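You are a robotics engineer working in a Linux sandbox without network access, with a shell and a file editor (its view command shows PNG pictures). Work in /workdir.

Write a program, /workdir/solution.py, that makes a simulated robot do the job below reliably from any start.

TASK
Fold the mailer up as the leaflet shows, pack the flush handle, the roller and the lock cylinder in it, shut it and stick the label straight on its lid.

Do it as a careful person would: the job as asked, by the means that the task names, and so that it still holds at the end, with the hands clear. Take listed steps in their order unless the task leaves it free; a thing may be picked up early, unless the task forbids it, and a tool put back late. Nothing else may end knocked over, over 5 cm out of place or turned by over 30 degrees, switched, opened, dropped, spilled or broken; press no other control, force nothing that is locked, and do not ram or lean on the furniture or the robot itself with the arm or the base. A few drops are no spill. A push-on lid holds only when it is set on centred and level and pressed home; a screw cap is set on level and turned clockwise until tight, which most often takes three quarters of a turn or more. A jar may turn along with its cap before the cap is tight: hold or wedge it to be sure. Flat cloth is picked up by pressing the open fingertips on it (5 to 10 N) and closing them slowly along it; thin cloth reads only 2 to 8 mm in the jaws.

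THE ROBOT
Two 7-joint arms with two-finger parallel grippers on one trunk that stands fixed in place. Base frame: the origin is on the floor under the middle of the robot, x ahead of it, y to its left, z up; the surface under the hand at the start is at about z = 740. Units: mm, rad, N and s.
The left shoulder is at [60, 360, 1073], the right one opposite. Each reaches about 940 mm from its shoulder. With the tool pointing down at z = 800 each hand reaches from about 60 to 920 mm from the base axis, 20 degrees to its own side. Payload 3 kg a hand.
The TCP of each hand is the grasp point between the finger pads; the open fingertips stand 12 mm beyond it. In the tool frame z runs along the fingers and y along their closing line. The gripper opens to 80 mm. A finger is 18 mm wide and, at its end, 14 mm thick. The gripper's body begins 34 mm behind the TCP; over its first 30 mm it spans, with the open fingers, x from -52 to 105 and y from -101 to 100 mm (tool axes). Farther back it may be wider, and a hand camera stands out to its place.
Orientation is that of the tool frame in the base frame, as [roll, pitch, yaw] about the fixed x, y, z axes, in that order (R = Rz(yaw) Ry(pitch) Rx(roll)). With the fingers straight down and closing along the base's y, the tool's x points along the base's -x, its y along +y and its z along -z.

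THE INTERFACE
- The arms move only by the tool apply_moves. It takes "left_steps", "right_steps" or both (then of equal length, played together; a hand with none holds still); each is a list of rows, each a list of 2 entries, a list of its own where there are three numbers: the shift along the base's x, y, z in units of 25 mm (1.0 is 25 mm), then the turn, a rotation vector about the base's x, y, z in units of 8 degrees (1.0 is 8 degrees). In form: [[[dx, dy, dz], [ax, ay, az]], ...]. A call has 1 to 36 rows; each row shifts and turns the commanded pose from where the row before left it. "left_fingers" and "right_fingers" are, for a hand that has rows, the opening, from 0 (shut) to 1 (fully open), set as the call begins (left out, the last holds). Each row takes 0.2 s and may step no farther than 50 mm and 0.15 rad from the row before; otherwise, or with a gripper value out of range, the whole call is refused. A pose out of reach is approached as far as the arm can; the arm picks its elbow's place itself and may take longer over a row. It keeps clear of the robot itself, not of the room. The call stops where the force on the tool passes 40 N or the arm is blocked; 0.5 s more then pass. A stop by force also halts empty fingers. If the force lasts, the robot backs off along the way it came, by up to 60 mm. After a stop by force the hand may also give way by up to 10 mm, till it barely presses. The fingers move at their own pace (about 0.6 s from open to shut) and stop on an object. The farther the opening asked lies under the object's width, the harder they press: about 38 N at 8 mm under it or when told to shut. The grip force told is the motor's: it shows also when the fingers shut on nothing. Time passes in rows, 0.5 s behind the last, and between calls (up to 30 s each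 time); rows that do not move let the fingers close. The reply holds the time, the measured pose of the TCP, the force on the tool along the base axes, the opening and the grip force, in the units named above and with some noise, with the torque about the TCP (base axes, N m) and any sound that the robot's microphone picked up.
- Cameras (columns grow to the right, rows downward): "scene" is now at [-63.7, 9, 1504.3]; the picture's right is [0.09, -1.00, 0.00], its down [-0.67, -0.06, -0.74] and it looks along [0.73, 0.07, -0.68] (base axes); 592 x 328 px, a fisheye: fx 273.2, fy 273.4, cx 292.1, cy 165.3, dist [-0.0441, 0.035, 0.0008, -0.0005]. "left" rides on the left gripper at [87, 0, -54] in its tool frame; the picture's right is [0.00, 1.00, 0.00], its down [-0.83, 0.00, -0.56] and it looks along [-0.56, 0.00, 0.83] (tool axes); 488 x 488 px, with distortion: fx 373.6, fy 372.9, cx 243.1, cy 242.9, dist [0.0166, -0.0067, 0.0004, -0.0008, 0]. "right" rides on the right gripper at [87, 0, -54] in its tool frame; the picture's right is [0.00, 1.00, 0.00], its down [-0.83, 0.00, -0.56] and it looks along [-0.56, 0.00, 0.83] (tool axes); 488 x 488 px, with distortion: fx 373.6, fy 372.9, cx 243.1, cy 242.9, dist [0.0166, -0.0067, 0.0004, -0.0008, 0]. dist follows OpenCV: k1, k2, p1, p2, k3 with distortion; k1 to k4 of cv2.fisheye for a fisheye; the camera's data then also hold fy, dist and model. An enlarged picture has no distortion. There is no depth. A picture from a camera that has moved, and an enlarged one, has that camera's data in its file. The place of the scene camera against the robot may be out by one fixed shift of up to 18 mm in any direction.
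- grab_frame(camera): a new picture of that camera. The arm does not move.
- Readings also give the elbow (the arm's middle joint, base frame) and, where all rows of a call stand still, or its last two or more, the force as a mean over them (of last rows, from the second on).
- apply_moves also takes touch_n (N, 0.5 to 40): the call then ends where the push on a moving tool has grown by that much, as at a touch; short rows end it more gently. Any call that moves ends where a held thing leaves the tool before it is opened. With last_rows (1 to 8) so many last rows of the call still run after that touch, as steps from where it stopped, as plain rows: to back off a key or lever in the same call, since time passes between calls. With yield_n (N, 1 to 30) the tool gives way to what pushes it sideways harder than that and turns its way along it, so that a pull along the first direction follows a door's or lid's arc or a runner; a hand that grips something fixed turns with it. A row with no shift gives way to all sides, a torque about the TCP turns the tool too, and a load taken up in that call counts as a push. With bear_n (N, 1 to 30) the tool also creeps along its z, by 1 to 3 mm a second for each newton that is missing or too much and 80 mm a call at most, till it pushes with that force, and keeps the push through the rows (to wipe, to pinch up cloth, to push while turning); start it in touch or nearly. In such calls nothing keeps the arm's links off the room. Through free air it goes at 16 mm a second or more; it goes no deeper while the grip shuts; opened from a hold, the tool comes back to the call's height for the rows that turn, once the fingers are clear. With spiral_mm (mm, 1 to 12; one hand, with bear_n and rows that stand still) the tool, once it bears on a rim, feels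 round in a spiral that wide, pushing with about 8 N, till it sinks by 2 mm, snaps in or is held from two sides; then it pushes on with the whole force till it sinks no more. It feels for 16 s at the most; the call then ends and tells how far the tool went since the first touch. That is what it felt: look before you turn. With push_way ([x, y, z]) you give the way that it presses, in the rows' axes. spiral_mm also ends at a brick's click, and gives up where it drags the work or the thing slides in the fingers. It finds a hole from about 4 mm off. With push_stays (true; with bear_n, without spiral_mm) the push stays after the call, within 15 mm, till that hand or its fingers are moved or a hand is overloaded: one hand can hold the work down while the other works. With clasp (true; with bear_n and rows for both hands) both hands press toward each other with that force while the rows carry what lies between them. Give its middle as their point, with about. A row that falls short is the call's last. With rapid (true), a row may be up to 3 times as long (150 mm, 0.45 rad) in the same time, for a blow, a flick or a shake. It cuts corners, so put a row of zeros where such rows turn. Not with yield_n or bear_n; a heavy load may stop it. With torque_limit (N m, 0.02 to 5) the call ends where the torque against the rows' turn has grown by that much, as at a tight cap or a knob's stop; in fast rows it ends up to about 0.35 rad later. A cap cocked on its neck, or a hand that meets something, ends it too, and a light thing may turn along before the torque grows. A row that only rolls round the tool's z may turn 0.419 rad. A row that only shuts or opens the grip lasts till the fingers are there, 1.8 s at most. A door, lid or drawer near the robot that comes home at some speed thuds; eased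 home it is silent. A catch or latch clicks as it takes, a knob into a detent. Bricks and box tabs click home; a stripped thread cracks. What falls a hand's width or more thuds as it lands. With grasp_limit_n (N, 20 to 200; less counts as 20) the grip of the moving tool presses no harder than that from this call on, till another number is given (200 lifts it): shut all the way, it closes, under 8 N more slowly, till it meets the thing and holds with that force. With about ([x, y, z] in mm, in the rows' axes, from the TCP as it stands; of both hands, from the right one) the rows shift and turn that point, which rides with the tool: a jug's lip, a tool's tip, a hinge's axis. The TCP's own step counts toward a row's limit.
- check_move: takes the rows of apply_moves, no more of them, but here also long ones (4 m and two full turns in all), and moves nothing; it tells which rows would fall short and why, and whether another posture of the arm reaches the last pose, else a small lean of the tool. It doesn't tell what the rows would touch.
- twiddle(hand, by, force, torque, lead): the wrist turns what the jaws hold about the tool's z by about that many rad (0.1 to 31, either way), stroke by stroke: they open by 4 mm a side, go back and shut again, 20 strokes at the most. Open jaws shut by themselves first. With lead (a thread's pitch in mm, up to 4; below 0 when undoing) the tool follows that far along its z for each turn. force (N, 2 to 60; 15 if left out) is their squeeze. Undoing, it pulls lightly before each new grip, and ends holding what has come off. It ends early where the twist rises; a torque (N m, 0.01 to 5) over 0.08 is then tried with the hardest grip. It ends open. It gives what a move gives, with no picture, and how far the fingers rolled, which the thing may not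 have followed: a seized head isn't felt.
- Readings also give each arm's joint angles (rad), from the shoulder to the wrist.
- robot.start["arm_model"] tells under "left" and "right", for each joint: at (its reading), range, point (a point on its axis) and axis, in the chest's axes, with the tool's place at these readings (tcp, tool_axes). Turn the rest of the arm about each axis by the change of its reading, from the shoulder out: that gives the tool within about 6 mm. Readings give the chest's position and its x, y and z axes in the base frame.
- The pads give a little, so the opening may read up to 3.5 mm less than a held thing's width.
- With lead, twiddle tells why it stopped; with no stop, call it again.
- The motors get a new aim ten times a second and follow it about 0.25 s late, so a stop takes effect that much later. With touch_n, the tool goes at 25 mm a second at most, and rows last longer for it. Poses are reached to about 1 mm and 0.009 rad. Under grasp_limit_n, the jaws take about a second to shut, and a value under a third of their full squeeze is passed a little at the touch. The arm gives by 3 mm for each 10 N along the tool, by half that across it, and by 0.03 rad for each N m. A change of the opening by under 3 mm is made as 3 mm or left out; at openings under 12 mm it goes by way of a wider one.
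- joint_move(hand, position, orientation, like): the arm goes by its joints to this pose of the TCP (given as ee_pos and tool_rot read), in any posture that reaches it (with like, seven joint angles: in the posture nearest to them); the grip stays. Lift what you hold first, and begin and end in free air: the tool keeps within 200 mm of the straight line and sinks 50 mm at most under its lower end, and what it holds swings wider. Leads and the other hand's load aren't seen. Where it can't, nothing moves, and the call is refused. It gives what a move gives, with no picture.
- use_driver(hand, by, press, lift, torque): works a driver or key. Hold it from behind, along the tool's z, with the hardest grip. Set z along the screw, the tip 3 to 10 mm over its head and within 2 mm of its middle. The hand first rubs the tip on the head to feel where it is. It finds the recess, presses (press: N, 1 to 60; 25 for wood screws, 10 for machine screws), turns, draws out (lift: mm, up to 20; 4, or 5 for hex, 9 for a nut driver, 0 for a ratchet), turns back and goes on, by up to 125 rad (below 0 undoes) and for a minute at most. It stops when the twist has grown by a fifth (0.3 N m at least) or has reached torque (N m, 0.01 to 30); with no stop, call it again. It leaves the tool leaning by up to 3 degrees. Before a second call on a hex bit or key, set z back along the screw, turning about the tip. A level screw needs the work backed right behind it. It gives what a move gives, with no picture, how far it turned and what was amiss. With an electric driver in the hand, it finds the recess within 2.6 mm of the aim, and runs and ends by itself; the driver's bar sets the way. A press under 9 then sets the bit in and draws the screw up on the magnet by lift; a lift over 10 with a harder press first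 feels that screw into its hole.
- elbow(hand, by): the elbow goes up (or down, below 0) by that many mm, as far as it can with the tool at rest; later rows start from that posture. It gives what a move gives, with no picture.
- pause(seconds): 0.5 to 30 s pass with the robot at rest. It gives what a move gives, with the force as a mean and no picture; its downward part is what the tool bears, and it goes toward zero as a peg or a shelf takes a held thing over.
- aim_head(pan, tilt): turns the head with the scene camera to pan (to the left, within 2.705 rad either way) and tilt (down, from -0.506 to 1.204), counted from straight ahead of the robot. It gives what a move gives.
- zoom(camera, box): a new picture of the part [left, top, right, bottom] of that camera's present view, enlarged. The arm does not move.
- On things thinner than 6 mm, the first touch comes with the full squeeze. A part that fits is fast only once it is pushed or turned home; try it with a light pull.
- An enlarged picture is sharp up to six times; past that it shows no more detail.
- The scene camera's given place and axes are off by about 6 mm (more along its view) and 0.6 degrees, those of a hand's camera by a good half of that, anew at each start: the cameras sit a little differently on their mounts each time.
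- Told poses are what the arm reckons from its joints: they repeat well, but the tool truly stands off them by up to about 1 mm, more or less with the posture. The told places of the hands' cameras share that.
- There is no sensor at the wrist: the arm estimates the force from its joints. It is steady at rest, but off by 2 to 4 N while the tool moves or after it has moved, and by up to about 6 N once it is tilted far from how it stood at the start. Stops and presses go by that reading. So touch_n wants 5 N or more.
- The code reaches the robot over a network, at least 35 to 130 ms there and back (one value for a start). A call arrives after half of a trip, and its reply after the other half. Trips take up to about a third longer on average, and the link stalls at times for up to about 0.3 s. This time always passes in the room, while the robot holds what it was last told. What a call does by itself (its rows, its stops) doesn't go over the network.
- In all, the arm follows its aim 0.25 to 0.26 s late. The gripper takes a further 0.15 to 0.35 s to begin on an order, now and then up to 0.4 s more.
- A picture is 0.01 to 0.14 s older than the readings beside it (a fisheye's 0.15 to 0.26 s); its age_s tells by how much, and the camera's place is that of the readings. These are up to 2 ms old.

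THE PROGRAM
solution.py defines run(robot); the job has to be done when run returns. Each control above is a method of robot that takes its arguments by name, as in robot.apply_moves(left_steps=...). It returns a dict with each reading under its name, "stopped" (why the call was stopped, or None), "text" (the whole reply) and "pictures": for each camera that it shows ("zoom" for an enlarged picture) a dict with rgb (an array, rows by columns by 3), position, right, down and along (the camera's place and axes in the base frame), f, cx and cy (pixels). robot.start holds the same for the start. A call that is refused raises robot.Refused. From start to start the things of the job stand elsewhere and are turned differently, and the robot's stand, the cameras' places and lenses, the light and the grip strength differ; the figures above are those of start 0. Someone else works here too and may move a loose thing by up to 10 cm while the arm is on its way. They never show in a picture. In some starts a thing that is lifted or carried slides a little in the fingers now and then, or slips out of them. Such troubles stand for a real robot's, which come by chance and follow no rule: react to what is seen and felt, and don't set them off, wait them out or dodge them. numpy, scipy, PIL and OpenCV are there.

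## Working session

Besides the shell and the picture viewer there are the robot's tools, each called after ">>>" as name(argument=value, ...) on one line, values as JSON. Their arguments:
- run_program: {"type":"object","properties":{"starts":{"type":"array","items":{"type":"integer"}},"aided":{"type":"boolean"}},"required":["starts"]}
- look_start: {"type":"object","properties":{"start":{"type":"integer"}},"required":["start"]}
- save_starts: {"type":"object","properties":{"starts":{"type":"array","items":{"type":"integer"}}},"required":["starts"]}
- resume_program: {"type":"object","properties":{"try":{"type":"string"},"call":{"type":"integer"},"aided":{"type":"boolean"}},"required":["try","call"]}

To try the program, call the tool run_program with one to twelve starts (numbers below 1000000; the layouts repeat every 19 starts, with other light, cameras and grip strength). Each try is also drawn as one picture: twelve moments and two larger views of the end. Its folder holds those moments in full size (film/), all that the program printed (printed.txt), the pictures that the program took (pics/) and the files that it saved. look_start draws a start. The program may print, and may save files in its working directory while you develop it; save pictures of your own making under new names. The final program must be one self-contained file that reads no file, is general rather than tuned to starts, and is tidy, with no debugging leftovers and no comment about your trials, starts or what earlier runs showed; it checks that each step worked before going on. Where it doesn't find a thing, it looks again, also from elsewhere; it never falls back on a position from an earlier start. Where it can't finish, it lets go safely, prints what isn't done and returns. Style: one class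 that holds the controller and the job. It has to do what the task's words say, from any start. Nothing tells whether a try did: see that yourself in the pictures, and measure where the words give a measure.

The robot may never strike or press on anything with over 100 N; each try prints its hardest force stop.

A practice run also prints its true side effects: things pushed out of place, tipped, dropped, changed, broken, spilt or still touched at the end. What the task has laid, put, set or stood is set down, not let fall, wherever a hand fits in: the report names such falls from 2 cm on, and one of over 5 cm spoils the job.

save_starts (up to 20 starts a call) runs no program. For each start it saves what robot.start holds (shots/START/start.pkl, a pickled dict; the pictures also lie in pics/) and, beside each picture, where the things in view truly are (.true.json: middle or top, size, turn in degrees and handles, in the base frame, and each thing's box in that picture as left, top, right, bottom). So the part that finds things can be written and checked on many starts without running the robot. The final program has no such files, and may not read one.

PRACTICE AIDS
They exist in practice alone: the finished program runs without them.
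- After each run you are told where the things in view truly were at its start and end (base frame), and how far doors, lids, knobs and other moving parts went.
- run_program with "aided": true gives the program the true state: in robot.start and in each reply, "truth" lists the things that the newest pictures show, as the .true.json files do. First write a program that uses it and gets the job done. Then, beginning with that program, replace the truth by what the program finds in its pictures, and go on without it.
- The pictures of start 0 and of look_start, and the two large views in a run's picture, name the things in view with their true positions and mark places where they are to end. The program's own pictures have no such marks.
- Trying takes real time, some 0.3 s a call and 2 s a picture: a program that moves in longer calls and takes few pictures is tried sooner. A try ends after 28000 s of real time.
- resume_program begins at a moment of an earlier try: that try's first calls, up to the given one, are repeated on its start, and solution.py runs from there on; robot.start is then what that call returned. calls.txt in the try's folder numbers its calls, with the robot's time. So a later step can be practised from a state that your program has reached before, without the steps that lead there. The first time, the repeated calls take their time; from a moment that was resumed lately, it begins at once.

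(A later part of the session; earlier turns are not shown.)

```bash
cd /workdir && cat src/b_ctl.py
```

```text
class MailerJob:
    """The controller and the job."""

    def __init__(self, robot):
        self.robot = robot
        self.reading = robot.start
        self.arms = robot.start['arm_model']
        self.chest = vec(*robot.start['chest position'])
        self.aim = {hand: self.measured(hand) for hand in HANDS}
        self.state = {'x': 480.0, 'y': -50.0, 'yaw': -90.0, 'tilt': 0.0, **dict.fromkeys(CREASES, 0.0),
                      **{(camera, i): 0.0 for camera in ('scene', *HANDS) for i in range(6)}}
        self.table_tint = {}
        self.table_light = {}
        self.items = {}
        self.overview = self.backdrop = self.label = self.work = self.off_way = None
        self.taken = None  # where the item in the left hand was picked up
        self.hold = None  # how the label lies in the right hand
        self.tried = []  # grips on the flat blank that came to a stop
        self.locked, self.fetched = set(), set()
        self.clicks = 0
        self.work_in(0, 0, -90)

    # ---- frames and readings

    def work_in(self, x, y, yaw):
        """Give poses in the frame of a thing that stands at this place on the table."""
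        self.origin, self.heading = vec(x, y, TABLE), turn('z', yaw)

    def work_on_mailer(self):
        self.work_in(*self.mailer_place())

    def mailer_place(self):
        return vec(self.state['x'], self.state['y'], self.state['yaw'])

    def to_base(self, pose):
        return self.origin + self.heading.apply(pose[0]), self.heading * pose[1]

    def to_work(self, pose):
        return self.heading.inv().apply(pose[0] - self.origin), self.heading.inv() * pose[1]

    def seen_from(self, place, pose):
        """Bring a pose from the frame of a thing at some place into the frame of the work."""
        return self.to_work((self.placed(pose[0], place), turn('z', place[2]) * pose[1]))

    def measured(self, hand):
        return (np.array(self.reading[hand + '_ee_pos'], float),
                Rotation.from_euler('xyz', self.reading[hand + '_tool_rot']))

    def now(self, hand):
        return self.to_work(self.aim[hand])

    def joints(self, hand):
        return vec(*self.reading[hand + '_joint angles'])

    def opening(self, hand):
        return self.reading[hand + '_opening']

    def grips(self, hand):
        return self.reading[hand + '_finger_force'] > 5 and self.opening(hand) > 0.8

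    def take(self, reading):
        self.reading = reading
        self.clicks += sum(line.count('click') for line in reading['text'].splitlines() if 'heard' in line)

    def settle(self, *hands):
        """Take a hand's aim from where it is, after a stop or so that no error adds up."""
        for hand in hands:
            self.aim[hand] = self.measured(hand)

    # ---- the arms' postures

    def arm_pose(self, hand, joints):
        """For some joint angles: the TCP's place and axes, its rates by joint, and the joints' places."""
        arm = self.arms[hand]
        rot, shift, points, ways = np.eye(3), np.zeros(3), [], []
        for point, axis, angle in zip(arm['point'], arm['axis'], joints - arm['at']):
            points.append(rot @ point + shift)
            ways.append(rot @ axis)
            swing = cv2.Rodrigues(ways[-1] * angle)[0]
            rot, shift = swing @ rot, swing @ (shift - points[-1]) + points[-1]
        tcp = rot @ arm['tcp'] + shift
        rates = np.hstack([np.cross(ways, tcp - points) / 300, ways]).T
        return tcp + self.chest, rot @ np.transpose(arm['tool_axes']), rates, points + self.chest

    def follow(self, hand, joints, poses):
        """Lead an arm's model through poses of the base frame by the least motion of its joints.

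        Returns the last joint angles and the arm's ease, which is under 1 if it comes near a
        joint's end, a singular posture, itself or the trunk.
        """
        low, high = np.transpose(self.arms[hand]['range'])
        ease = 1.0
        for position, rot in poses:
            for tries_left in range(4, -1, -1):
                tcp, tool, rates, points = self.arm_pose(hand, joints)
                error = np.r_[(position - tcp) / 300, cv2.Rodrigues(rot.as_matrix() @ tool.T)[0].ravel()]
                if error @ error < 1e-4 or not tries_left:
                    break
                joints = joints + rates.T @ np.linalg.solve(rates @ rates.T + 1e-3 * np.eye(6), error)
            fold = high[3] - 0.22 * min(np.sin(joints[4]), 0) ** 2 - joints[3]
            ease = min(ease, min(*(joints - low), *(high - joints), fold) / 0.12,
                       np.linalg.svd(rates, compute_uv=False)[-1] / 0.3, (-SIDE[hand] * points[3, 1] - 40) / 120)
        return joints, ease

    def eases(self, hand, path, posture=None):
        """An arm's least ease up to each pose of a path: as it stands, or once parked in a posture."""
        last, joints = self.now(hand), self.joints(hand)
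        if posture is not None:
            last, joints = self.parking(hand), self.parked_joints(hand, posture)
        eases = []
        for pose in self.route(hand, last, path[0]) + path[1:]:
            joints, ease = self.follow(hand, joints, map(self.to_base, between(last, pose, stride(last, pose, 70, 0.25))))
            last, eases = pose, eases + [ease]
        return np.minimum.accumulate(eases)[-len(path):]

    def ease(self, hand, path, posture=None):
        return self.eases(hand, path, posture)[-1]

    def postures(self, hand, path):
        """Pairs of ease and posture (None for the present one) for a path, the best first."""
        ranks = [(self.ease(hand, path) + 0.05, None)]
        ranks += [(self.ease(hand, path, posture), posture) for posture in POSTURES]
        return sorted(ranks, key=lambda rank: -rank[0])

    def best_ease(self, hand, path, enough=0.6):
        best = -np.inf
        for posture in (None, *POSTURES):
            if best < enough:
                best = max(best, self.ease(hand, path, posture))
        return min(best, enough)

    def parking(self, hand):
        """A pose at the mailer's side, where a hand hides nothing."""
        out = max(400 - SIDE[hand] * self.state['y'], 400)
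        return self.to_work((vec(480, -SIDE[hand] * out, TABLE + 240), NEUTRAL))

    def parked_joints(self, hand, posture):
        start = self.arm_pose(hand, posture)[0], NEUTRAL
        return self.follow(hand, posture, between(start, self.to_base(self.parking(hand)), 5))[0]

    def park_in(self, hand, posture):
        """From free air, take an arm by its joints to its parking place, by way of other postures if need be."""
        position, rot = self.to_base(self.parking(hand))
        for goal in (step for via in (posture, *POSTURES[:3], POSTURES[0]) for step in (via, posture)):
            with suppress(self.robot.Refused):
                self.take(self.robot.joint_move(hand=hand, position=position.tolist(),
                                                orientation=rot.as_euler('xyz').tolist(),
                                                like=self.parked_joints(hand, goal).tolist()))
                if goal is posture:
                    break
        self.settle(hand)

    # ---- moving

    def spread(self, paths, step, spin):
        """Both hands' paths in the base frame, equally long and cut into short steps."""
        paths = {hand: [self.to_base(pose) for pose in listed(path)] for hand, path in paths.items()}
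        last, poses = dict(self.aim), {hand: [] for hand in HANDS}
        for i in range(max(map(len, paths.values()), default=1)):
            goal = {**last, **{hand: path[min(i, len(path) - 1)] for hand, path in paths.items()}}
            count = max(stride(last[hand], goal[hand], step, spin) for hand in HANDS)
            for hand in HANDS:
                poses[hand] += between(last[hand], goal[hand], count)
            last = goal
        return poses

    def rows(self, poses):
        """The rows that lead both hands from their aims through poses of the base frame."""
        return {hand + '_steps': [[((after[0] - before[0]) / 25).tolist(),
                                   ((after[1] * before[1].inv()).as_rotvec(degrees=True) / 8).tolist()]
                                  for before, after in zip([self.aim[hand], *path], path)]
                for hand, path in poses.items()}

    def move(self, paths=None, jaws=None, step=45, spin=0.14, wait=0, strict=True, loose=False, **options):
        """Lead hands along paths (hand: a pose or a list of poses) with these jaw openings.

        wait adds still rows at the end. A move that is stopped or falls short raises
        Trouble, or returns False if it is not strict. In a loose move, card is meant to
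        slide in the fingers, and that does not end it.
        """
        poses = self.spread(paths or {}, step, spin)
        fingers = {hand + '_fingers': width / 80 for hand, width in (jaws or {}).items()}
        for hand in HANDS:
            poses[hand] += poses[hand][-1:] * wait
        while poses['left']:
            part, done = {hand: poses[hand][:36] for hand in HANDS}, 36
            self.take(self.robot.apply_moves(**self.rows(part), **fingers, **options))
            self.aim = {hand: part[hand][-1] for hand in HANDS}
            slip = re.search(r'row (\d+).*left the tool', self.reading['stopped'] or '')
            lag = max(np.linalg.norm(self.measured(hand)[0] - self.aim[hand][0]) for hand in HANDS)
            if slip and loose:
                self.settle(*HANDS)
                done = max(int(slip[1]) - 1, 1)
            elif self.reading['stopped'] or lag > 16 or 'out of reach' in self.reading['text']:
                self.settle(*HANDS)
                if strict:
                    raise Trouble(self.reading['stopped'] or 'a hand fell short of its way')
                return False
            poses, fingers = {hand: poses[hand][done:] for hand in HANDS}, {}
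        return True

    def can_reach(self, paths):
        """Whether the robot itself finds no fault with going to and along some paths."""
        paths = {hand: self.route(hand, self.now(hand), path[0]) + path[:0:-(len(path) // 16 + 1)][::-1]
                 for hand, path in paths.items()}
        reply = self.robot.check_move(**self.rows(self.spread(paths, 1e4, 1.5)))
        return not any(reply.get(hand + ' hand would fall short') for hand in HANDS)

    def route(self, hand, start, goal, height=None):
        """Up, across with all of the hand over a height, and down; the wrist never winds up."""
        if height is None:
            height = max(self.mailer_points()[:, 2].max() - TABLE, LABEL_HEIGHT) + 25
            height += 80 * (self.hold is not None)
        ends = [self.to_base(start), self.to_base(goal)]
        rolls, leans, middle = [], [], 70 * SIDE[hand]
        for _, rot in ends:
            _, _, z, w = (rot * NEUTRAL.inv()).as_quat()
            rolls.append(middle + wrap(2 * np.degrees(np.arctan2(z, w)) - middle))
            leans.append((rot * NEUTRAL.inv() * turn('z', -rolls[-1])).as_rotvec())
        poses = []
        for share in np.linspace(0, 1, 5):
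            position, roll, lean = (a + (b - a) * share for a, b in ([p for p, _ in ends], rolls, leans))
            rot = Rotation.from_rotvec(lean) * turn('z', roll) * NEUTRAL
            lack = TABLE + height - (position + rot.apply(HAND_HULL))[:, 2].min()
            poses.append(self.to_work(self.uncramped(shifted((position, rot), dz=max(lack, 0)))))
        return poses + [goal]

    def from_shoulder(self, hand, pose):
        """The way from a shoulder to the wrist, for a pose of the base frame."""
        return back(pose, WRIST)[0] - self.chest - self.arms[hand]['point'][0]

    def uncramped(self, pose):
        """A pose of the base frame, moved outward if its wrist is too near a shoulder."""
        way = min((self.from_shoulder(hand, pose) for hand in HANDS), key=np.linalg.norm)
        level = np.linalg.norm(way[:2])
        lack = max(np.sqrt(max(340 ** 2 - way[2] ** 2, 0)) - level, 0)
        return shifted(pose, *(way[:2] * lack / level))

    def suit(self, hand, path):
        """Give an arm a posture in which it follows a path with ease; returns whether it can."""
        if self.ease(hand, path) > 0.95 and self.can_reach({hand: path}):
            return True
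        first, *others = [posture for _, posture in self.postures(hand, path)]
        for posture in (first, *others[:2], first):
            if posture is not None:
                self.park(hand)
                self.park_in(hand, posture)
            if self.can_reach({hand: path}):
                return True
        return False

    def travel(self, paths, jaws=None):
        """Take hands through free air to the first poses of their paths."""
        for hand, path in paths.items():
            self.suit(hand, listed(path))
        self.move({hand: self.route(hand, self.now(hand), listed(path)[0]) for hand, path in paths.items()}, jaws)
        self.settle(*paths)

    def parked(self, hand):
        return stride(self.now(hand), self.parking(hand), 40, 0.1) == 1

    def park(self, *hands):
        routes = {hand: self.route(hand, self.now(hand), self.parking(hand)) for hand in hands if not self.parked(hand)}
        if routes and not self.move(routes, strict=False):
            for hand in routes:
                if self.reading['stopped'] or self.now(hand)[0][2] < 110:
                    raise Trouble('a hand cannot get clear')
                self.park_in(hand, POSTURES[0])
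        self.settle(*routes)

    def let_go(self, hand, opening=30, distance=70):
        self.move(jaws={hand: opening}, wait=2, loose=True)
        self.move({hand: back(self.now(hand), distance)}, step=20, loose=True)
```

```bash
cd /workdir && cat src/e_open.py
```

```text
    # ---- taking stock

    def view_from(self, hand, target, rot, distance):
        """A picture by a hand's camera that looks at a point from a distance."""
        self.travel({hand: at(target, rot, CAMERA_PLACE + distance * CAMERA_VIEW)})
        return self.picture(hand)

    def survey(self):
        """Find the flat blank, and measure on it how the three cameras sit on their mounts."""
        mounts = {(hand, i): 3.5 if i < 3 else 0.35 for hand in HANDS for i in range(6)}
        head = {('scene', i): 20 if i < 3 else 0.8 for i in range(6)}
        place = {'x': 10, 'y': 10, 'yaw': 4}
        self.state.update(dict.fromkeys([*mounts, *head], 0.0))
        self.take(self.robot.aim_head(pan=-0.1, tilt=0.95))
        self.park(*HANDS)
        self.overview = self.picture('scene')
        self.learn_tint(self.overview)
        found = self.search_mailer(self.overview, range(0, 360, 5))
        views = []
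        for hand in HANDS:
            for roll in (-55, 55):
                self.work_in(*self.placed([0, 50, 0], self.mailer_place())[:2], -90)
                views.append(self.view_from(hand, (0, 0, 0), turn('z', roll * SIDE[hand]) * turn('x', -20) * ACROSS, 420))
                if roll < 0:
                    self.learn_tint(views[-1])
                    found = self.search_mailer(views[-1], self.state['yaw'] + (vec(-4, 0, 4) if found else np.arange(0, 360, 5)))
            self.park(hand)
        self.fit(views, {**place, **mounts}, (14, 8, 4, 2))
        true = dict(self.state)
        views.append(self.mailer_picture(70))
        self.search_mailer(views[-1], [true['yaw']])
        shift = vec(true['x'] - self.state['x'], true['y'] - self.state['y'], 0) @ views[-1]['axes']
        self.state = {**true, **{('scene', i): shift[i] for i in range(3)}}
        self.fit(views[-1:], head, (14, 8, 4))
        self.fit(views, {**place, **mounts, **head}, (3, 2, 2))
        if min(self.fit([view], {'x': 0.1}, (3,)) for view in views) < 0.35:
            raise Trouble('the pictures do not agree on the blank')
        self.learn_backdrop(self.table_picture())

    def look(self, changed=(), more=()):
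        """Measure where the mailer is and how it is folded, with more pictures if there are any."""
        before = dict(self.state)
        if self.measure([self.mailer_picture(), *more], changed) < 0.62:
            self.search_mailer(self.mailer_picture(160), before['yaw'] + np.arange(-45, 46, 3))
            self.state.update({name: before[name] for name in CREASES})
            if self.measure([self.mailer_picture(), *more], changed) < 0.45:
                self.state = before
                raise Trouble('the mailer does not look as it should')
        self.work_on_mailer()

    def unmoved(self):
        """Whether the mailer is where it was, as far as a new picture shows it."""
        before, place = dict(self.state), self.mailer_place()
        view = self.mailer_picture()
        pixels = project(self.corrected(view), rim_points(panel_frames(self.state)))[0]
        if sample(np.uint8(view['hidden']), pixels[None]).mean() > 0.8:
            return True
        share = self.fit([view], {'x': 5, 'y': 5, 'yaw': 2}, (10, 5, 3))
        drift = apart(self.mailer_place(), place)
        self.state = before
        return share > 0.55 and drift < 5

    def approach(self, paths, jaws=None):
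        """Travel to the mailer; unless another hand holds it, see that it is still there."""
        self.travel(paths, jaws)
        if all(hand in paths or self.parked(hand) for hand in HANDS) and not self.unmoved():
            place = self.mailer_place()
            self.park(*paths)
            self.look()
            if apart(self.mailer_place(), place) > 15:
                raise Trouble('the mailer has been moved')
            self.travel(paths)

    def table_picture(self):
        return self.picture('scene', corners((220, -620, TABLE), (840, 440, TABLE)))

    def seek(self, name, find, hand):
        """Look for a thing with the head's camera, then with a hand's from several places."""
        self.park(*HANDS)
        place = find(self.table_picture())
        for x, y in ((450, 320), (680, 320), (500, 0)):
            if place is None:
                point, rot = self.to_work((vec(x, -SIDE[hand] * y, TABLE), turn('y', 20) * NEUTRAL))
                place = find(self.view_from(hand, point, rot, 420))
                self.park(hand)
        if place is None:
            raise Trouble(f'the {name} is not in sight')
        return place

    def seek_label(self):
        self.label = self.seek('label', partial(self.find_label, height=LABEL_HEIGHT), 'right')

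    def seek_item(self, name):
        self.items[name] = self.seek(name, partial(self.find_item, name=name, likely=self.open_ground()), 'left')

    def find_things(self):
        """Find the label and the items, and map the free part of the table."""
        self.seek_label()
        self.overview = self.picture('scene')
        self.map_table(self.overview)
        for name in ITEMS:
            self.seek_item(name)
        self.map_table(self.overview)

    def open_ground(self):
        """The spots in the left arm's reach where an item may lie: on the free table or in its small gaps."""
        in_reach = np.linalg.norm(MAP - self.arms['left']['point'][0][:2], axis=-1) < 810
        return (self.room > -22) & (MAP[..., 0] > self.edge) & in_reach & ~self.feeder(10)

    # ---- making room

    def make_room(self):
        """Clear the blank's way, and turn it so that its lid points away from the robot."""
        self.find_things()
        way, self.work = self.plan_places()
        self.clear_way(way, self.work)
        self.slide_blank(way)
        if apart(self.mailer_place(), way[-1]) > 20:
            raise Trouble('the blank did not get to its place')

    def hand_room(self, pose):
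        """How far a hand that works low down keeps from the things that must stay."""
        position, rot = pose
        return self.least(self.head_room, position + rot.apply(HAND_POINTS))

    def best_place(self, places, needs, cost):
        """Of places for the mailer, a cheap one that leaves room for it and the hands."""
        def worth(place):
            room = min(self.least(self.room, self.placed(BLANK_POINTS, place)),
                       self.least(self.head_room, self.placed(needs, place)))
            return 20 * min(room, 10) - cost(place)
        return max(places, key=worth)

    def plan_places(self):
        """Choose where the first fold is made, where the rest, and the blank's way there."""
        start = self.mailer_place()
        front = self.edge + 84
        places = [vec(x, y, -90) for x in np.arange(front, max(front, 475) + 1, 10) for y in range(-200, 141, 10)]
        work = self.best_place(places, WORK_LANES, lambda p: abs(p[0] - 458) + 0.5 * abs(p[1] + 18))
        places = [vec(max(work[0] + dx, front), y, yaw) for dx in (-40, 0, 40) for y in range(-160, 171, 10)
                  for yaw in range(-120, -59, 10)]
        if abs(wrap(start[2] + 90)) < 30 and start[0] > work[0] - 45:
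            places.append(start)
        stage = self.best_place(places, SQUEEZE_LANES, lambda p: 0.5 * (
            np.linalg.norm(p[:2] - work[:2]) + 3 * abs(p[2] + 90) + 120 * (p is not start)))
        if stage is start:
            return [start], work
        first, last = (vec(*self.placed(PIVOT, place)[:2], place[2]) for place in (start, stage))
        last[2] = first[2] + wrap(last[2] - first[2])
        vias = [first[:2] + (dx, dy) for dx in range(-120, 121, 20) for dy in range(-120, 161, 20)]
        ways = [[first, last]] + [[first, vec(*via, first[2]), vec(*via, last[2]), last]
                                  for via in vias if via[0] > self.edge + 130]

        def worth(way):
            room = np.array([self.least(self.room, self.placed(BLANK_POINTS, p)) for p in self.along(way)])
            length = np.linalg.norm(np.diff(way, axis=0)[:, :2], axis=1).sum()
            return 20 * min(room.min(), room[0], 14) + 20 * np.minimum(room, 14).mean() - 0.3 * length

        return self.along(max(ways, key=worth)), work

    def along(self, way):
        """The places of the blank as its pivot goes through some places, in short steps."""
        steps = [way[0]]
        for start, end in zip(way, way[1:]):
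            count = int(np.ceil(max(np.linalg.norm((end - start)[:2]) / 20, abs(end[2] - start[2]) / 5)))
            steps += list(np.linspace(start, end, count + 1)[1:])
        return [vec(*self.placed(-PIVOT, step)[:2], step[2]) for step in steps]

    def grasps(self, name, place, lean=0):
        """The two ways to take an item at a place, in the base frame, the easier for the wrist first."""
        _, lengthwise, offset = GRIPS[name]
        poses = []
        for half in (0, 180):
            camera = turn('z', place[2] + half + 90 * lengthwise).apply([1, 0, 0])
            poses.append(at(vec(*place[:2], TABLE + 5 + lean / 18) + offset * camera,
                            axes(sin(lean) * camera - (0, 0, cos(lean)), camera)))
        return sorted(poses, key=lambda pose: pose[1].apply([1, 0, 0]) @ vec(1, -1, 0))

    def grasp_room(self, name, pose):
        """How far the hand that takes an item keeps from the other things."""
        half = min(GRIPS[name][0] + 16, 80) / 2
        fingers = pose[0] + pose[1].apply([(x, s * y, 0) for x in (-10, 0, 10)
                                          for y in (half, half + 8, half + 16) for s in (-1, 1)])
        gaps = [self.hand_room(pose)]
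        for other, place in self.items.items():
            if other != name:
                local = turn('z', -place[2]).apply(fingers - (*place[:2], 0))[:, :2]
                gaps.append((np.abs(local) - item_extent(other)).max(1).min())
        return min(gaps)

    def item_room(self, field, name, place):
        x, y = item_extent(name)
        return self.least(field, self.placed([(u, v, 0) for u in (-x, 0, x) for v in (-y, y)], place))

    def cramped(self, name):
        """Whether an item lies too near the shoulder for an upright hand."""
        return all(np.linalg.norm(self.from_shoulder('left', pose)) < 325 for pose in self.grasps(name, self.items[name]))

    def keep_free(self, *areas):
        """Map how far each spot is from some areas, each the hull of points at a place."""
        taken = np.zeros(MAP.shape[:2], np.uint8)
        for points, place in areas:
            self.paint(taken, self.placed(points, place))
        self.off_way = CELL * cv2.distanceTransform(1 - taken, cv2.DIST_L2, 5)

    def clear_way(self, way, work):
        """Move aside the items that lie where the blank or the hands will pass."""
        carry = np.linspace(way[-1], vec(*work[:2], way[-1][2] + wrap(work[2] - way[-1][2])), 6)
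        lanes = ((-300, -45), (300, 30)), ((-215, 0), (215, 190)), ((-150, -215), (150, 0))
        self.keep_free(*((BLANK, place) for place in (*way, *carry)), (lattice((-295, -25), (295, 25)), way[-1]),
                       *((lattice(*lane), work) for lane in lanes))

        def handiness(name):
            room = max(self.grasp_room(name, pose) for pose in self.grasps(name, self.items[name]))
            return min(room, 10) + 0.01 * self.items[name][0]

        for _ in range(2 * len(ITEMS)):
            blocking = [name for name, place in self.items.items() if self.item_room(self.off_way, name, place) < 10]
            if not blocking:
                return
            self.set_aside(max(blocking, key=handiness))
        raise Trouble('items are still in the way of the blank')

    def spare_place(self, name, lean):
        """A place for an item that is out of the way and easy to take it from."""
        def spine(item, place):
            return self.placed([(u * item_extent(item)[0], 0, 0) for u in (-1, 0, 1)], place)

        def worth(place):
            off_way = self.item_room(self.off_way, name, place)
            room = min(off_way, self.item_room(self.room, name, place) + 6)
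            if room < 14:
                return room - 1e5
            poses = [self.grasps(name, place, angle)[0] for angle in (0, lean)]
            stretches = [np.linalg.norm(self.from_shoulder('left', pose)) for pose in poses]
            gap = np.linalg.norm(spine(name, place)[:, None] - others, axis=-1).min()
            return (8 * min(self.grasp_room(name, poses[0]), 12) + 8 * min(gap, 75) + 3 * min(off_way, 30)
                    - 5 * max(390 - min(stretches), max(stretches) - 670, 0)
                    - 0.2 * np.linalg.norm(place[:2] - self.items[name][:2]))

        others = np.concatenate([spine(*item) for item in self.items.items() if item[0] != name])
        return max((vec(x, y, yaw) for x in np.arange(self.edge + 40, 800, 20)
                    for y in np.arange(self.work[1], 460, 15) for yaw in range(0, 180, 30)), key=worth)

    def locate(self, name):
        """Find an item anew with the left hand's camera; returns how far off it was."""
        before = self.items[name]
        near = np.interp(np.linalg.norm(MAP - before[:2], axis=-1), (0, 125, 135), (1, 0.8, 0))
        place = self.find_item(self.picture('left'), name, near * self.open_ground())
        if place is None:
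            self.seek_item(name)
            return np.inf
        self.items[name] = place
        return max(np.linalg.norm((place - before)[:2]), abs(wrap((place - before)[2], 180)))

    def pick(self, name, onward, lean=0):
        """Take an item off the table with the left hand, which then is to go on along a path."""
        width = GRIPS[name][0]
        opening = min(width + 16, 80)

        def path(pose):
            return [back(pose, 100), pose, *onward(pose)]

        def nearest():
            return min(map(self.to_work, self.grasps(name, self.items[name], lean)),
                       key=lambda pose: (pose[1] * self.now('left')[1].inv()).magnitude())

        for _ in range(6):
            grasp = max(self.grasps(name, self.items[name], lean), key=lambda pose: (
                min(self.grasp_room(name, pose), 2) + 10 * self.best_ease('left', path(self.to_work(pose)))))
            self.travel({'left': path(self.to_work(grasp))}, {'left': opening})
            if self.locate(name) > 15:
                continue
            self.move({'left': back(nearest(), 40)})
            if self.locate(name) > 10:
                continue
            pose = nearest()
            self.move({'left': back(pose, 20)}, step=20)
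            if self.move({'left': pose}, step=8, strict=False):
                self.move(jaws={'left': 0}, wait=3)
                if width - 3 < self.opening('left') < width + 3 + 16 * (name == 'roller'):
                    self.taken = pose
                    return self.carry([shifted(pose, dz=30)], 15)
            self.let_go('left', opening, 60)
        raise Trouble(f'the {name} could not be taken')

    def carry(self, path, step=25):
        self.move({'left': path}, step=step, spin=0.1)
        if self.opening('left') < 10:
            raise Trouble('the item slipped out of the fingers')

    def set_down(self, pose):
        """Lower the item in hand until it is there or touches something."""
        self.move({'left': pose}, step=8, strict=False, touch_n=12)
        if self.now('left')[0][2] > pose[0][2] + 22:
            raise Trouble('something is in the way of the item')
        self.taken = None

    def set_aside(self, name):
        lean = 35 * self.cramped(name)
        place = self.spare_place(name, lean)
        goal = self.to_work(self.grasps(name, place, lean)[0])

        def onward(pose):
            return self.route('left', shifted(pose, dz=30), shifted(goal, dz=30), 28)

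        self.pick(name, onward, lean)
        self.carry(onward(self.taken))
        self.set_down(shifted(goal, dz=1))
        self.items[name] = place
        self.let_go('left', min(self.opening('left') + 16, 80), 95)
        self.locate(name)

    def cage_pose(self, place, corner, roll, gap=0.0, dz=1.2):
        """Shut fingertips in a corner between an ear and a side flap of the blank at a place."""
        half = np.abs(turn('z', roll).as_matrix()[:2, :2]) @ (14, 9) - 1.5 * abs(sin(2 * roll))
        point = (corner[0] * (156 + half[0] + gap), corner[1] * (57.5 + half[1] + gap), dz)
        return self.seen_from(place, at(point, turn('z', roll) * ACROSS))

    def cages(self, way):
        """Ways to hold the blank by two opposite corners and how far each takes it, the best first."""
        options = []
        for corner in itertools.product((-1, 1), repeat=2):
            line = np.degrees(np.arctan2(70 * corner[1], 168 * corner[0]))
            places = list(itertools.takewhile(lambda place: abs(wrap(place[2] + line - 90)) < 73, way))
            grips, eases = {}, {}
            for hand, own in zip(HANDS, (corner, (-corner[0], -corner[1]))):
                grips[hand] = [(own, roll) for roll in range(0, 360, 45)]
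                eases[hand] = np.zeros((len(grips[hand]), len(places)))
                for row, grip in zip(eases[hand], grips[hand]):
                    path = list(itertools.takewhile(lambda pose: self.hand_room(self.to_base(pose)) > 4,
                                                    (self.cage_pose(place, *grip) for place in places)))
                    if len(path) > 1:
                        row[:len(path)] = np.max([self.eases(hand, path, posture) for posture in POSTURES[:3]], 0)
                        row -= 0.15 * abs(sin(2 * grip[1]))
            for last in range(1, len(places)):
                ease = min(*(eases[hand][:, last].max() for hand in HANDS), 0.85)
                if ease > 0.25 and (last % 3 == 0 or last == len(places) - 1):
                    options.append((last / (len(way) - 1) + 0.3 * (last == len(way) - 1) + 2 * ease, last,
                                    {hand: grips[hand][eases[hand][:, last].argmax()] for hand in HANDS}))
        return [option[1:] for option in sorted(options, key=lambda option: -option[0])]

    def slide_blank(self, way):
        """Slide the flat blank along its way, caught between the fingertips of both hands."""
        def poses(places, gap, dz=1.2):
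            return {hand: [self.cage_pose(place, *grips[hand], gap, dz) for place in places] for hand in HANDS}

        self.park(*HANDS)
        self.look()
        while len(way) > 1:
            if apart(self.mailer_place(), way[0]) > 25:
                raise Trouble('the blank is off its way')
            way = [self.mailer_place(), *way[1:]]
            for last, grips in sorted(self.cages(way), key=lambda cage: self.tried.count(cage[1]))[:8]:
                paths = {hand: poses(way[:1], 6, 60)[hand] + poses(way[:last + 1], 0)[hand] for hand in HANDS}
                if all(self.suit(*pair) for pair in paths.items()) and self.can_reach(paths):
                    break
            else:
                raise Trouble('the hands cannot get round the blank')
            self.approach(paths, dict.fromkeys(HANDS, 0))
            self.tried.append(grips)
            self.move(poses([self.mailer_place()], 6, 10), step=20)
            self.move(poses([self.mailer_place()], 6), step=4)
            self.move(poses([self.mailer_place()], 2), step=4)
            self.move(poses(way[1:last + 1], 2), step=10, spin=0.06, wait=1)
            way, self.tried = way[last:], []
            self.move(poses(way[:1], 7), step=4)
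            self.move(poses(way[:1], 7, 60), step=20)
            self.state.update(x=way[0][0], y=way[0][1], yaw=wrap(way[0][2]))
            self.park(*HANDS)
            self.look()
```

```bash
cd /workdir && cat src/c_see.py src/d_things.py
```

```text
    # ---- pictures

    def picture(self, camera, around=None):
        """A new picture of a camera; with around, one enlarged to hold these points."""
        if around is None:
            view = dict(self.robot.grab_frame(camera=camera)['pictures'][camera])
        else:
            pixels = project(self.corrected(self.overview), around)[0].reshape(-1, 2)
            height, width = self.overview['rgb'].shape[:2]
            low = np.clip(pixels.min(0), 0, (width - 40, height - 40))
            high = np.clip(pixels.max(0), low + 39, (width - 1, height - 1))
            reply = self.robot.zoom(camera=camera, box=[int(v) for v in (*low, *high)])
            view = dict(reply['pictures']['zoom'])
        return self.prepare(view, camera)

    def prepare(self, view, camera):
        view['camera'] = camera
        view['axes'] = np.stack([view['right'], view['down'], view['along']], 1).astype(float)
        view['position'] = np.array(view['position'], float)
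        view['chroma'] = chroma(view['rgb'])
        view['hidden'] = self.robot_mask(view)
        return view

    def corrected(self, view, state=None):
        """A picture's camera with the error of its mount taken out."""
        error = [(state or self.state)[view['camera'], i] for i in range(6)]
        twist = Rotation.from_rotvec(error[3:], degrees=True).as_matrix()
        return {**view, 'position': view['position'] + view['axes'] @ error[:3],
                'axes': view['axes'] @ twist}

    def robot_mask(self, view):
        """The pixels that the arms and hands may cover."""
        camera = self.corrected(view)
        parts = []
        for hand in HANDS:
            position, rot = self.measured(hand)
            boxes = hand_boxes(self.reading[hand + '_opening'])
            own = hand == view['camera']
            parts += [position + rot.apply(corners(vec(*low) - 2, vec(*high) + 2))
                      for low, high in (boxes[:4] if own else boxes)]
            if not own:
                _, _, rates, joints = self.arm_pose(hand, self.joints(hand))
                shoulder, upper, elbow, wrist = joints[[0, 2, 3, 5]]
                bend, forearm, flex = rates[3:, 3:6].T
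                links = [(shoulder, upper, 75), (elbow - 60 * bend, elbow + 60 * bend, 68), (elbow, wrist, 66),
                         (wrist + 340 * forearm, wrist, 68), (wrist + 78 * SIDE[hand] * flex, wrist + 200 * forearm, 62),
                         (wrist, position - rot.apply([0, 0, WRIST]), 60),
                         (*position - rot.apply([[0, 0, 240], [0, 0, 130]]), 56)]
                parts += [np.concatenate([start + BALL * radius, end + BALL * radius]) for start, end, radius in links]
        mask = np.zeros(view['rgb'].shape[:2], np.uint8)
        for part in parts:
            pixels, depth = project(camera, part)
            if depth.min() > 10:
                fill(mask, pixels, convex=True)
        return mask > 0

    def cardness(self, view):
        """1 where a picture has the colour of card, 0 for the table's, else not a number."""
        if 'card' not in view:
            tint = view['chroma'][..., :2] - self.table_tint[view['camera']]
            level = (tint @ CARD_TINT / (CARD_TINT @ CARD_TINT)).astype(np.float32)
            vivid = cv2.morphologyEx(np.uint8(level > 2.8), cv2.MORPH_OPEN, np.ones((5, 5)))
            unknown = view['hidden'] | (cv2.dilate(vivid, np.ones((7, 7))) > 0)
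            view['card'] = np.where(unknown, np.nan, np.clip(level, 0, 1)).astype(np.float32)
        return view['card']

    def from_above(self, view, image, grid, height=0.0, outside=0.0):
        """An image as it falls on the points (rows, columns, 2) of a level plane."""
        points = np.dstack([grid, np.full(grid.shape[:2], TABLE + height)])
        pixels, depth = project(self.corrected(view), points)
        pixels[depth < 10] = -10
        return sample(image, pixels, outside)

    def learn_tint(self, view):
        """Take the table's colour in this camera from the two commonest colours on it."""
        colours = self.from_above(view, view['chroma'], MAP, outside=np.nan)
        seen = self.from_above(view, np.uint8(~view['hidden']), MAP) > 0
        colours = colours[seen & np.isfinite(colours).all(-1)]
        bins = np.arange(-0.3, 0.6, 0.01)
        counts = cv2.GaussianBlur(np.histogram2d(*colours[:, :2].T, [bins, bins])[0], (0, 0), 1.2)
        both = counts * np.roll(counts, -np.round(CARD_TINT / 0.01).astype(int), (0, 1))
        tint = bins[list(np.unravel_index(both.argmax(), both.shape))] + 0.005
        table = colours[np.linalg.norm(colours[:, :2] - tint, axis=1) < 0.03]
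        self.table_tint[view['camera']] = np.median(table[:, :2], 0)
        self.table_light[view['camera']] = np.median(table[:, 2])

    # ---- the mailer in pictures

    def mailer_points(self):
        frames = panel_frames(self.state)
        return np.concatenate([panel_points(frames, name, panel[3]) for name, panel in PANELS.items()])

    @staticmethod
    def silhouette(camera, frames):
        mask = np.zeros(camera['rgb'].shape[:2], np.uint8)
        for name, panel in PANELS.items():
            faces = [panel_points(frames, name, panel[3], face) for face in (-1, 1)]
            pixels, depth = project(camera, np.concatenate(faces))
            if depth.min() > 10:
                fill(mask, pixels, convex=True)
        return mask

    def learn_backdrop(self, view):
        """Note what looks like card or its cuts, but isn't, in an enlarged picture of the head's."""
        mailer = cv2.dilate(self.silhouette(self.corrected(view), panel_frames(self.state)), np.ones((15, 15)))
        lookalike = ((self.cardness(view) > 0.5) | (self.darkness(view) > 0.2)) & (mailer == 0)
        self.backdrop = cv2.dilate(np.uint8(lookalike), np.ones((3, 3))), homography(view)

    def mailer_picture(self, margin=35):
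        view = self.picture('scene', self.mailer_points()[:, None] + corners((-margin, -margin, 0), (margin, margin, 0)))
        if self.backdrop:
            mask, to_pixels = self.backdrop
            view['hidden'] |= cv2.warpPerspective(mask, homography(view) @ np.linalg.inv(to_pixels),
                                                  view['hidden'].shape[::-1]) > 0
        return view

    def search_mailer(self, view, yaws):
        """Find the mailer anywhere on the table; returns whether it was found."""
        card = np.nan_to_num(2 * self.from_above(view, self.cardness(view), MAP, outside=np.nan) - 1)
        half = 100
        card = np.pad(card, half).astype(np.float32)
        eye = self.corrected(view)['position']
        best = (-np.inf, None, None)
        for yaw in yaws:
            frames = panel_frames({**self.state, 'yaw': yaw})
            shape = np.zeros((2 * half + 1,) * 2, np.uint8)
            for name, panel in PANELS.items():
                points = panel_points(frames, name, panel[3]) - eye
                points = eye + points * (TABLE - eye[2]) / points[:, 2:]
                fill(shape, (points[:, 1::-1] - (self.state['y'], self.state['x'])) / CELL + half)
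            rim = cv2.dilate(shape, np.ones((7, 7))) - shape
            template = (shape.astype(np.float32) - rim) / float(shape.sum() + rim.sum())
            _, score, _, (column, row) = cv2.minMaxLoc(cv2.matchTemplate(card, template, cv2.TM_CCORR))
            if score > best[0]:
                best = (score, MAP[row, column], yaw)
        if best[0] > 0.3:
            self.state.update(x=float(best[1][0]), y=float(best[1][1]), yaw=wrap(best[2]))
        return best[0] > 0.5

    def darkness(self, view):
        """How much each pixel lies on a thin dark line, as the card's flutes are where cut."""
        if 'dark' not in view:
            dip = cv2.morphologyEx(view['chroma'][..., 2], cv2.MORPH_BLACKHAT, np.ones((9, 9)))
            dip = cv2.GaussianBlur(np.clip((dip - 0.08) / 0.4, 0, 1), (0, 0), 1)
            view['dark'] = np.where(view['hidden'], np.nan, dip).astype(np.float32)
        return view['dark']

    @staticmethod
    def flutes_in_sight(eye, frames, slant=0.0):
        """Which rim points lie on cuts across the flutes that face the eye, unhidden by any panel.

        Panels that are seen edge on, to within the sine slant, don't count.
        """
        points = rim_points(frames)
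        rays = eye - points
        facing, broadside = ((way * rays).sum(1) / np.linalg.norm(rays, axis=1) for way in (
            rim_points(frames, 0, RIM_OUTS) - points, rim_points(frames, 2 / CARD) - points))
        rows = np.flatnonzero(CUT & (np.abs(RIM_OUTS[:, 1]) > 0.6) & (facing > 0.4) & (np.abs(broadside) >= slant))
        for name, (rot, shift) in frames.items():
            start, ray = (points[rows] - shift) @ rot, rays[rows] @ rot
            share = -start[:, 2] / (ray[:, 2] + 1e-9)
            hit = (start + share[:, None] * ray)[:, :2]
            rows = rows[~((share > 0.004) & inside(PANELS[name][3], hit, -2))]
        return rows

    def match_edges(self, view, state, reach, skip):
        """Pair points of the mailer's silhouette and of its dark cuts with such edges near them."""
        camera, frames = self.corrected(view, state), panel_frames(state)
        (inner, depth), (outer, _), (ahead, _) = (
            project(camera, rim_points(frames, *values)) for values in ((1,), (-1,), (1, RIM_OUTS[:, ::-1] * (1, -1))))
        across = (ahead - inner)[:, ::-1] * (1, -1)
        across /= np.linalg.norm(across, axis=1, keepdims=True) + 1e-9
        rows, normal = np.tile(np.arange(len(inner)), 2), np.concatenate([across, -across])
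        face = np.where(((inner - outer)[rows] * normal).sum(1) > 0, 1, -1)
        pixel = np.where(face[:, None] > 0, inner[rows], outer[rows])
        beyond = sample(self.silhouette(camera, frames), pixel[:, None] + normal[:, None] * vec(2.5, 4.5)[:, None], 1)
        cuts = self.flutes_in_sight(camera['position'], frames) if view['camera'] == 'scene' else rows[:0]
        keep = (beyond.max(1) == 0) & (depth[rows] > 30)
        rows, normal, face, pixel = (np.concatenate([values[keep], more]) for values, more in (
            (rows, cuts), (normal, across[cuts]), (face, 0 * cuts), (pixel, (inner + outer)[cuts] / 2)))
        if not len(rows):
            return None
        scale = camera['f'] / depth[rows]
        span = int(np.ceil(reach * np.median(scale))) + 1
        offsets = np.arange(-span, span + 1.0)
        line = pixel[:, None] + normal[:, None] * offsets[:, None]
        fall = sum(weight * sign * sample(self.cardness(view), line - normal[:, None] * sign * k, np.nan)
                   for k, weight in ((1, 0.4), (2, 0.4), (3, 0.2)) for sign in (1, -1))
        along = normal[:, None, ::-1] * (1, -1) * scale[:, None, None]
        dark = sum(sample(self.darkness(view), line + along * k, np.nan) for k in (-2.5, 0, 2.5)) / 2
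        strength = np.where(face[:, None] == 0, dark, fall)
        strength[np.isin(RIM_PANELS[rows], list(skip))] = np.nan
        seen = np.isfinite(strength[:, span])
        strength = np.nan_to_num(strength)
        peak = np.clip((strength * (1 - 0.3 * (offsets / span) ** 2)).argmax(1), 1, 2 * span - 1)
        low, top, high = (strength[np.arange(len(peak)), peak + k] for k in (-1, 0, 1))
        found = (top > 0.4) & (top >= np.maximum(low, high)) & (np.minimum(low, high) > 0)
        shift = offsets[peak] + 0.5 * (high - low) / np.maximum(2 * top - low - high, 1e-3)
        return {'view': view, 'rows': rows[found], 'face': face[found], 'seen': seen.sum(),
                'normal': normal[found] / scale[found, None], 'pixel': (pixel + normal * shift[:, None])[found]}

    def edge_errors(self, matches, state):
        """How far, in mm, each matched point lies off its edge."""
        frames, errors = panel_frames(state), []
        middle = rim_points(frames)
        inward = rim_points(frames, 1) - middle
        for match in matches:
            points = middle[match['rows']] + inward[match['rows']] * match['face'][:, None]
            pixels = project(self.corrected(match['view'], state), points)[0]
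            errors.append(((pixels - match['pixel']) * match['normal']).sum(1))
        return np.concatenate(errors)

    def fit(self, views, doubt, reaches, skip=()):
        """Fit the values named in doubt (name: likely error) to the edges in some pictures.

        The panels in skip don't count. Returns the share of the edges in sight that were met.
        """
        keys, spread = list(doubt), np.array(list(doubt.values()), float)
        state, change = dict(self.state), np.zeros(len(keys))

        def changed(by):
            return {**self.state, **{k: self.state[k] + v for k, v in zip(keys, by * spread)}}

        for reach in reaches:
            matches = [m for m in (self.match_edges(view, state, reach, skip) for view in views) if m]
            if sum(len(m['rows']) for m in matches) < 10:
                return 0.0
            errors = self.edge_errors(matches, state)
            slopes = np.stack([(self.edge_errors(matches, changed(change + step)) - errors) / 0.01
                               for step in 0.01 * np.eye(len(keys))], 1)
            step = np.zeros(len(keys))
            for width in np.geomspace(reach, reach / 4, 6):
                weights = 0.5 / (1 + ((errors + slopes @ step) / width) ** 2) ** 2
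                information = slopes.T @ (slopes * weights[:, None]) + np.eye(len(keys))
                step = -np.linalg.solve(information, slopes.T @ (weights * errors) + change)
            change = change + step
            state = changed(change)
        self.state = state
        return (np.abs(errors + slopes @ step) < 1.8).sum() / max(sum(m['seen'] for m in matches), 1)

    def agreement(self, view, state):
        """How well a picture bears out a state, as an area in square mm."""
        camera, frames = self.corrected(view), panel_frames(state)
        pixels, depth = project(camera, rim_points(frames))
        card = np.nansum(2 * self.cardness(view)[self.silhouette(camera, frames) > 0] - 1)
        pixels = pixels[self.flutes_in_sight(camera['position'], frames, 0.06)]
        pixels = pixels[np.unique(pixels // 4, axis=0, return_index=True)[1]]
        if 'near dark' not in view:
            view['near dark'] = cv2.dilate(np.nan_to_num(self.darkness(view), nan=0.25), np.ones((3, 3)))
        dark = (np.minimum(sample(view['near dark'], pixels[None], 0.25), 0.5) - 0.25).sum() if len(pixels) else 0
        return card * (depth.mean() / camera['f']) ** 2 + 120 * dark

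    def scan(self, views, name):
        """Try all angles of a crease, and take another if the pictures clearly ask for it."""
        now = self.state[name]
        least, most = (-75, 110) if 'front ear' in name else {'lid': (-99, 93), 'tilt': (0, 40)}.get(name, (-3, 110))
        angles = [now, *np.arange(least, most, 3.0)]
        self.state[name] = max(angles, key=lambda angle: -abs(angle - now) - 60 * (angle != now) + sum(
            self.agreement(view, {**self.state, name: angle}) for view in views))

    def measure(self, views, changed=()):
        """Fit the mailer to some pictures; the creases named as changed may stand at any angle.

        Returns the share of the edges in sight that were met.
        """
        place = {'x': 5, 'y': 5, 'yaw': 2}
        moved = set(changed)
        for name in CREASES:
            if PANELS[name][0] in moved:
                moved.add(name)
        self.fit(views, place, (10, 5), moved)
        for name in changed:
            self.scan(views, name)
        creases = {name: 3 for name in CREASES if name not in self.locked}
        return self.fit(views, {**place, **creases, **dict.fromkeys(changed, 6)}, (6, 3, 2))

    # ---- the other things in pictures

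    def looks_like(self, view, name):
        """How much each pixel has the colour of an item or of the label's header, from 0 to 1."""
        red, yellow = np.moveaxis(view['chroma'][..., :2] - self.table_tint[view['camera']], -1, 0)
        light = view['chroma'][..., 2] - self.table_light[view['camera']]
        if name == 'roller':
            match = over(red, 0.33) * over(yellow, 0.13)
        elif name == 'lock cylinder':
            glare = over(view['chroma'][..., 2], np.log(232), 0.04) * over(light, 0.15)
            match = np.maximum(over(yellow, 0.36) * over(-red, -0.36), glare)
        elif name == 'flush handle':
            grey = over(-yellow, 0.08, 0.03) * over(-light, 0.0)
            match = np.maximum(over(-light, 0.95, 0.3) * over(-yellow - 0.1 * light, 0.04, 0.05), grey)
            match = np.maximum(match, over(red, 0.5) * over(-yellow, -0.3))
        else:
            match = over(-yellow, 0.5, 0.15)
        return match

    @staticmethod
    def placed(points, place):
        """Points of a thing's own frame in the base frame, for its place (x, y, yaw)."""
        return turn('z', place[2]).apply(points) + (place[0], place[1], TABLE)

    def search_patch(self, view, image, patches, height, likely):
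        """The best place for a pattern of level rectangles (x0, y0, x1, y1, weight) in an image."""
        image = np.where(view['hidden'], 0, 2 * image - 1).astype(np.float32)
        half = 24
        plan = np.pad(self.from_above(view, cv2.GaussianBlur(image, (0, 0), 1), MAP, height), half)
        best = (-np.inf, None)
        for yaw in range(0, 360, 6):
            template = np.zeros((2 * half + 1,) * 2, np.float32)
            for x0, y0, x1, y1, weight in patches:
                points = turn('z', yaw).apply([(x0, y0, 0), (x1, y0, 0), (x1, y1, 0), (x0, y1, 0)])
                area = np.zeros(template.shape, np.uint8)
                fill(area, points[:, 1::-1] / CELL + half)
                template[area > 0] = weight
            scores = cv2.matchTemplate(plan, template / np.abs(template).sum(), cv2.TM_CCORR)
            _, score, _, (column, row) = cv2.minMaxLoc(scores * likely)
            if score > best[0]:
                best = (score, vec(*MAP[row, column], yaw))
        return best

    def fit_outline(self, view, image, shape, guess, spread):
        """Fit the outline of shape(values), a convex set of points, to a bright patch.

        Returns the values and the contrast along the outline, which is 1 at best.
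        """
        camera = self.corrected(view)
        image = np.where(view['hidden'], np.nan, image).astype(np.float32)
        scale = camera['f'] / max(project(camera, shape(guess))[1].mean(), 30)

        def contrast(values, width):
            hull = cv2.convexHull(project(camera, shape(values))[0].astype(np.float32))[:, 0]
            sides = np.roll(hull, -1, 0) - hull
            lengths = np.linalg.norm(sides, axis=1)
            inward = sides[:, ::-1] * (-1, 1) / (lengths[:, None] + 1e-9)
            points = hull[:, None] + sides[:, None] * np.linspace(0.03, 0.97, 20)[:, None]
            steps = [sample(image, points + inward[:, None] * depth, np.nan)
                     - sample(image, points - inward[:, None] * depth, np.nan)
                     for depth in width * vec(0.25, 0.6, 1)]
            return np.nan_to_num(np.mean(steps, 0)).mean(1) @ lengths / lengths.sum()

        values = np.array(guess, float)
        for width, share in ((max(6 * scale, 4), 1), (max(2 * scale, 2.5), 0.3)):
            simplex = np.vstack([values, values + np.diag(spread) * share])
            result = minimize(lambda v: -contrast(v, width), values, method='Nelder-Mead',
                              options={'initial_simplex': simplex, 'xatol': 0.05, 'fatol': 1e-3})
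            values = result.x
        return values, -result.fun

    def find_item(self, view, name, likely):
        """The place (x, y, yaw) of an item in a picture, or None; likely weights the table's spots."""
        length, width, height = ITEMS[name]
        image = self.looks_like(view, name)
        size = int(view['f'] / np.linalg.norm(view['position'] - (*self.items.get(name, (480, 0))[:2], TABLE)) * 11)
        image = cv2.morphologyEx(image, cv2.MORPH_CLOSE, cv2.getStructuringElement(cv2.MORPH_ELLIPSE, (size | 1,) * 2))
        x, y = length / 2, width / 2
        patches = [(-x - 16, -y - 16, x + 16, y + 16, -1), (-x - 4, -y - 4, x + 4, y + 4, 0), (-x, -y, x, y, 2)]
        score, guess = self.search_patch(view, image, patches, height / 2, likely)
        if score < 0.52:
            return None
        cut = 4 if name == 'lock cylinder' else 0
        body = np.concatenate([corners((-x, cut - y, 0), (x, y - cut, height)), corners((-x, -y, cut), (x, y, height - cut))])
        place, contrast = self.fit_outline(view, image, lambda v: self.placed(body, v), guess, (3, 3, 4))
        return place if contrast > 0.33 else None

    def find_label(self, view, height, likely=1):
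        """The place of the label where it lies level at a height, or None.

        The paper is brighter in blue than the table, by more or less with the camera's exposure.
        """
        x, y = LABEL[0] / 2, LABEL[1] / 2
        sheet, strip = (points + (0, 0, height) for points in (lattice((-x, -y), (x, y)), lattice((-36, 32), (36, 44), 3)))
        header, camera = self.looks_like(view, 'header'), view['camera']
        blue = view['chroma'] @ (0, -1, 1) + self.table_tint[camera][1] - self.table_light[camera]
        best = (0.5, None)
        for level in (0.1, 0.18, 0.3):
            paper = cv2.morphologyEx(np.maximum(header, over(blue, level, level / 2.5)), cv2.MORPH_CLOSE, np.ones((7, 7)))
            score, guess = self.search_patch(
                view, paper, [(-x - 12, -y - 12, x + 12, y + 12, -2), (-x, -y, x, y, 1)], height, likely)
            if score > 0.45:
                place, contrast = self.fit_outline(view, paper, lambda v: self.placed(sheet, v), guess, (3, 3, 4))
                for place in (place, place + (0, 0, 180)):
                    printed = sample(header, project(self.corrected(view), self.placed(strip, place))[0][None]).mean()
                    if printed > 0.1 and contrast + printed / 4 > best[0]:
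                        best = (contrast + printed / 4, place)
        return best[1]

    def feeder(self, margin=5):
        """The spots of the table under the feeder and its label."""
        mask = np.zeros(MAP.shape[:2], np.uint8)
        outline = corners((-60 - margin, -21 - margin, 0), (60 + margin, 97 + margin, 0))
        self.paint(mask, self.placed([*outline, (-38, -45 - margin, 0), (38, -45 - margin, 0)], self.label))
        return mask > 0

    def map_table(self, view):
        """Find the table's near edge, and how far each spot is from things that must stay."""
        red, yellow, light = np.moveaxis(self.from_above(view, view['chroma'], MAP, outside=np.nan), -1, 0)
        rows, columns = MAP[:, 0, 0], MAP[0, :, 1]
        profile = np.nanmedian(np.nan_to_num(light[:, np.abs(columns - self.state['y']) < 450]), 1)
        rise = np.roll(profile, -3) - np.roll(profile, 1)
        rise[(rows < rows[4]) | (rows > self.state['x'])] = 0
        strong = np.flatnonzero(rise > min(0.2, 0.5 * rise.max()))
        self.edge = rows[strong[-1]] + CELL
        tint = np.dstack([red, yellow]) - self.table_tint['scene']
        level = np.clip(tint @ CARD_TINT / (CARD_TINT @ CARD_TINT), 0, 1.3)
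        odd = np.linalg.norm(tint - level[..., None] * CARD_TINT, axis=-1)
        free = np.uint8((odd < 0.05) & (np.abs(light - self.table_light['scene'] + 0.1) < 0.5))
        for name, place in self.items.items():
            x, y = ITEMS[name][0] / 2 + 25, ITEMS[name][1] / 2 + 25
            self.paint(free, self.placed(corners((-x, -y, 0), (x, y, 0)), place))
        self.paint(free, self.placed(BLANK * 1.03, [self.state[k] for k in ('x', 'y', 'yaw')]))
        free = cv2.morphologyEx(free, cv2.MORPH_CLOSE, np.ones((2, 2)))
        free[(rows < self.edge + 12)[:, None] | self.feeder()] = 0
        free = cv2.morphologyEx(free, cv2.MORPH_OPEN, np.ones((5, 5)))
        labels = cv2.connectedComponents(free, connectivity=4)[1]
        self.table = labels == np.bincount(labels[free > 0]).argmax()
        clear = np.uint8(self.table | (rows < self.edge + 24)[:, None])
        seam = np.flatnonzero(self.table.sum(0) > 40)[-1]
        wider = clear.copy()
        wider[:, seam - 4:seam + 9] = 1
        self.room, self.head_room = (
            CELL * (cv2.distanceTransform(area, cv2.DIST_L2, 5) - cv2.distanceTransform(1 - area, cv2.DIST_L2, 5))
            for area in (clear, wider))

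    @staticmethod
    def cells(points):
        return (np.asarray(points)[..., 1::-1] - MAP[0, 0, ::-1]) / CELL

    def paint(self, mask, points):
        """Paint the hull of some points of the base frame into a mask of the table."""
        fill(mask, self.cells(points), convex=True)

    def least(self, field, points):
        """The least value that a map of the table has at some points."""
        return float(sample(field, self.cells(points).reshape(1, -1, 2)).min())
```

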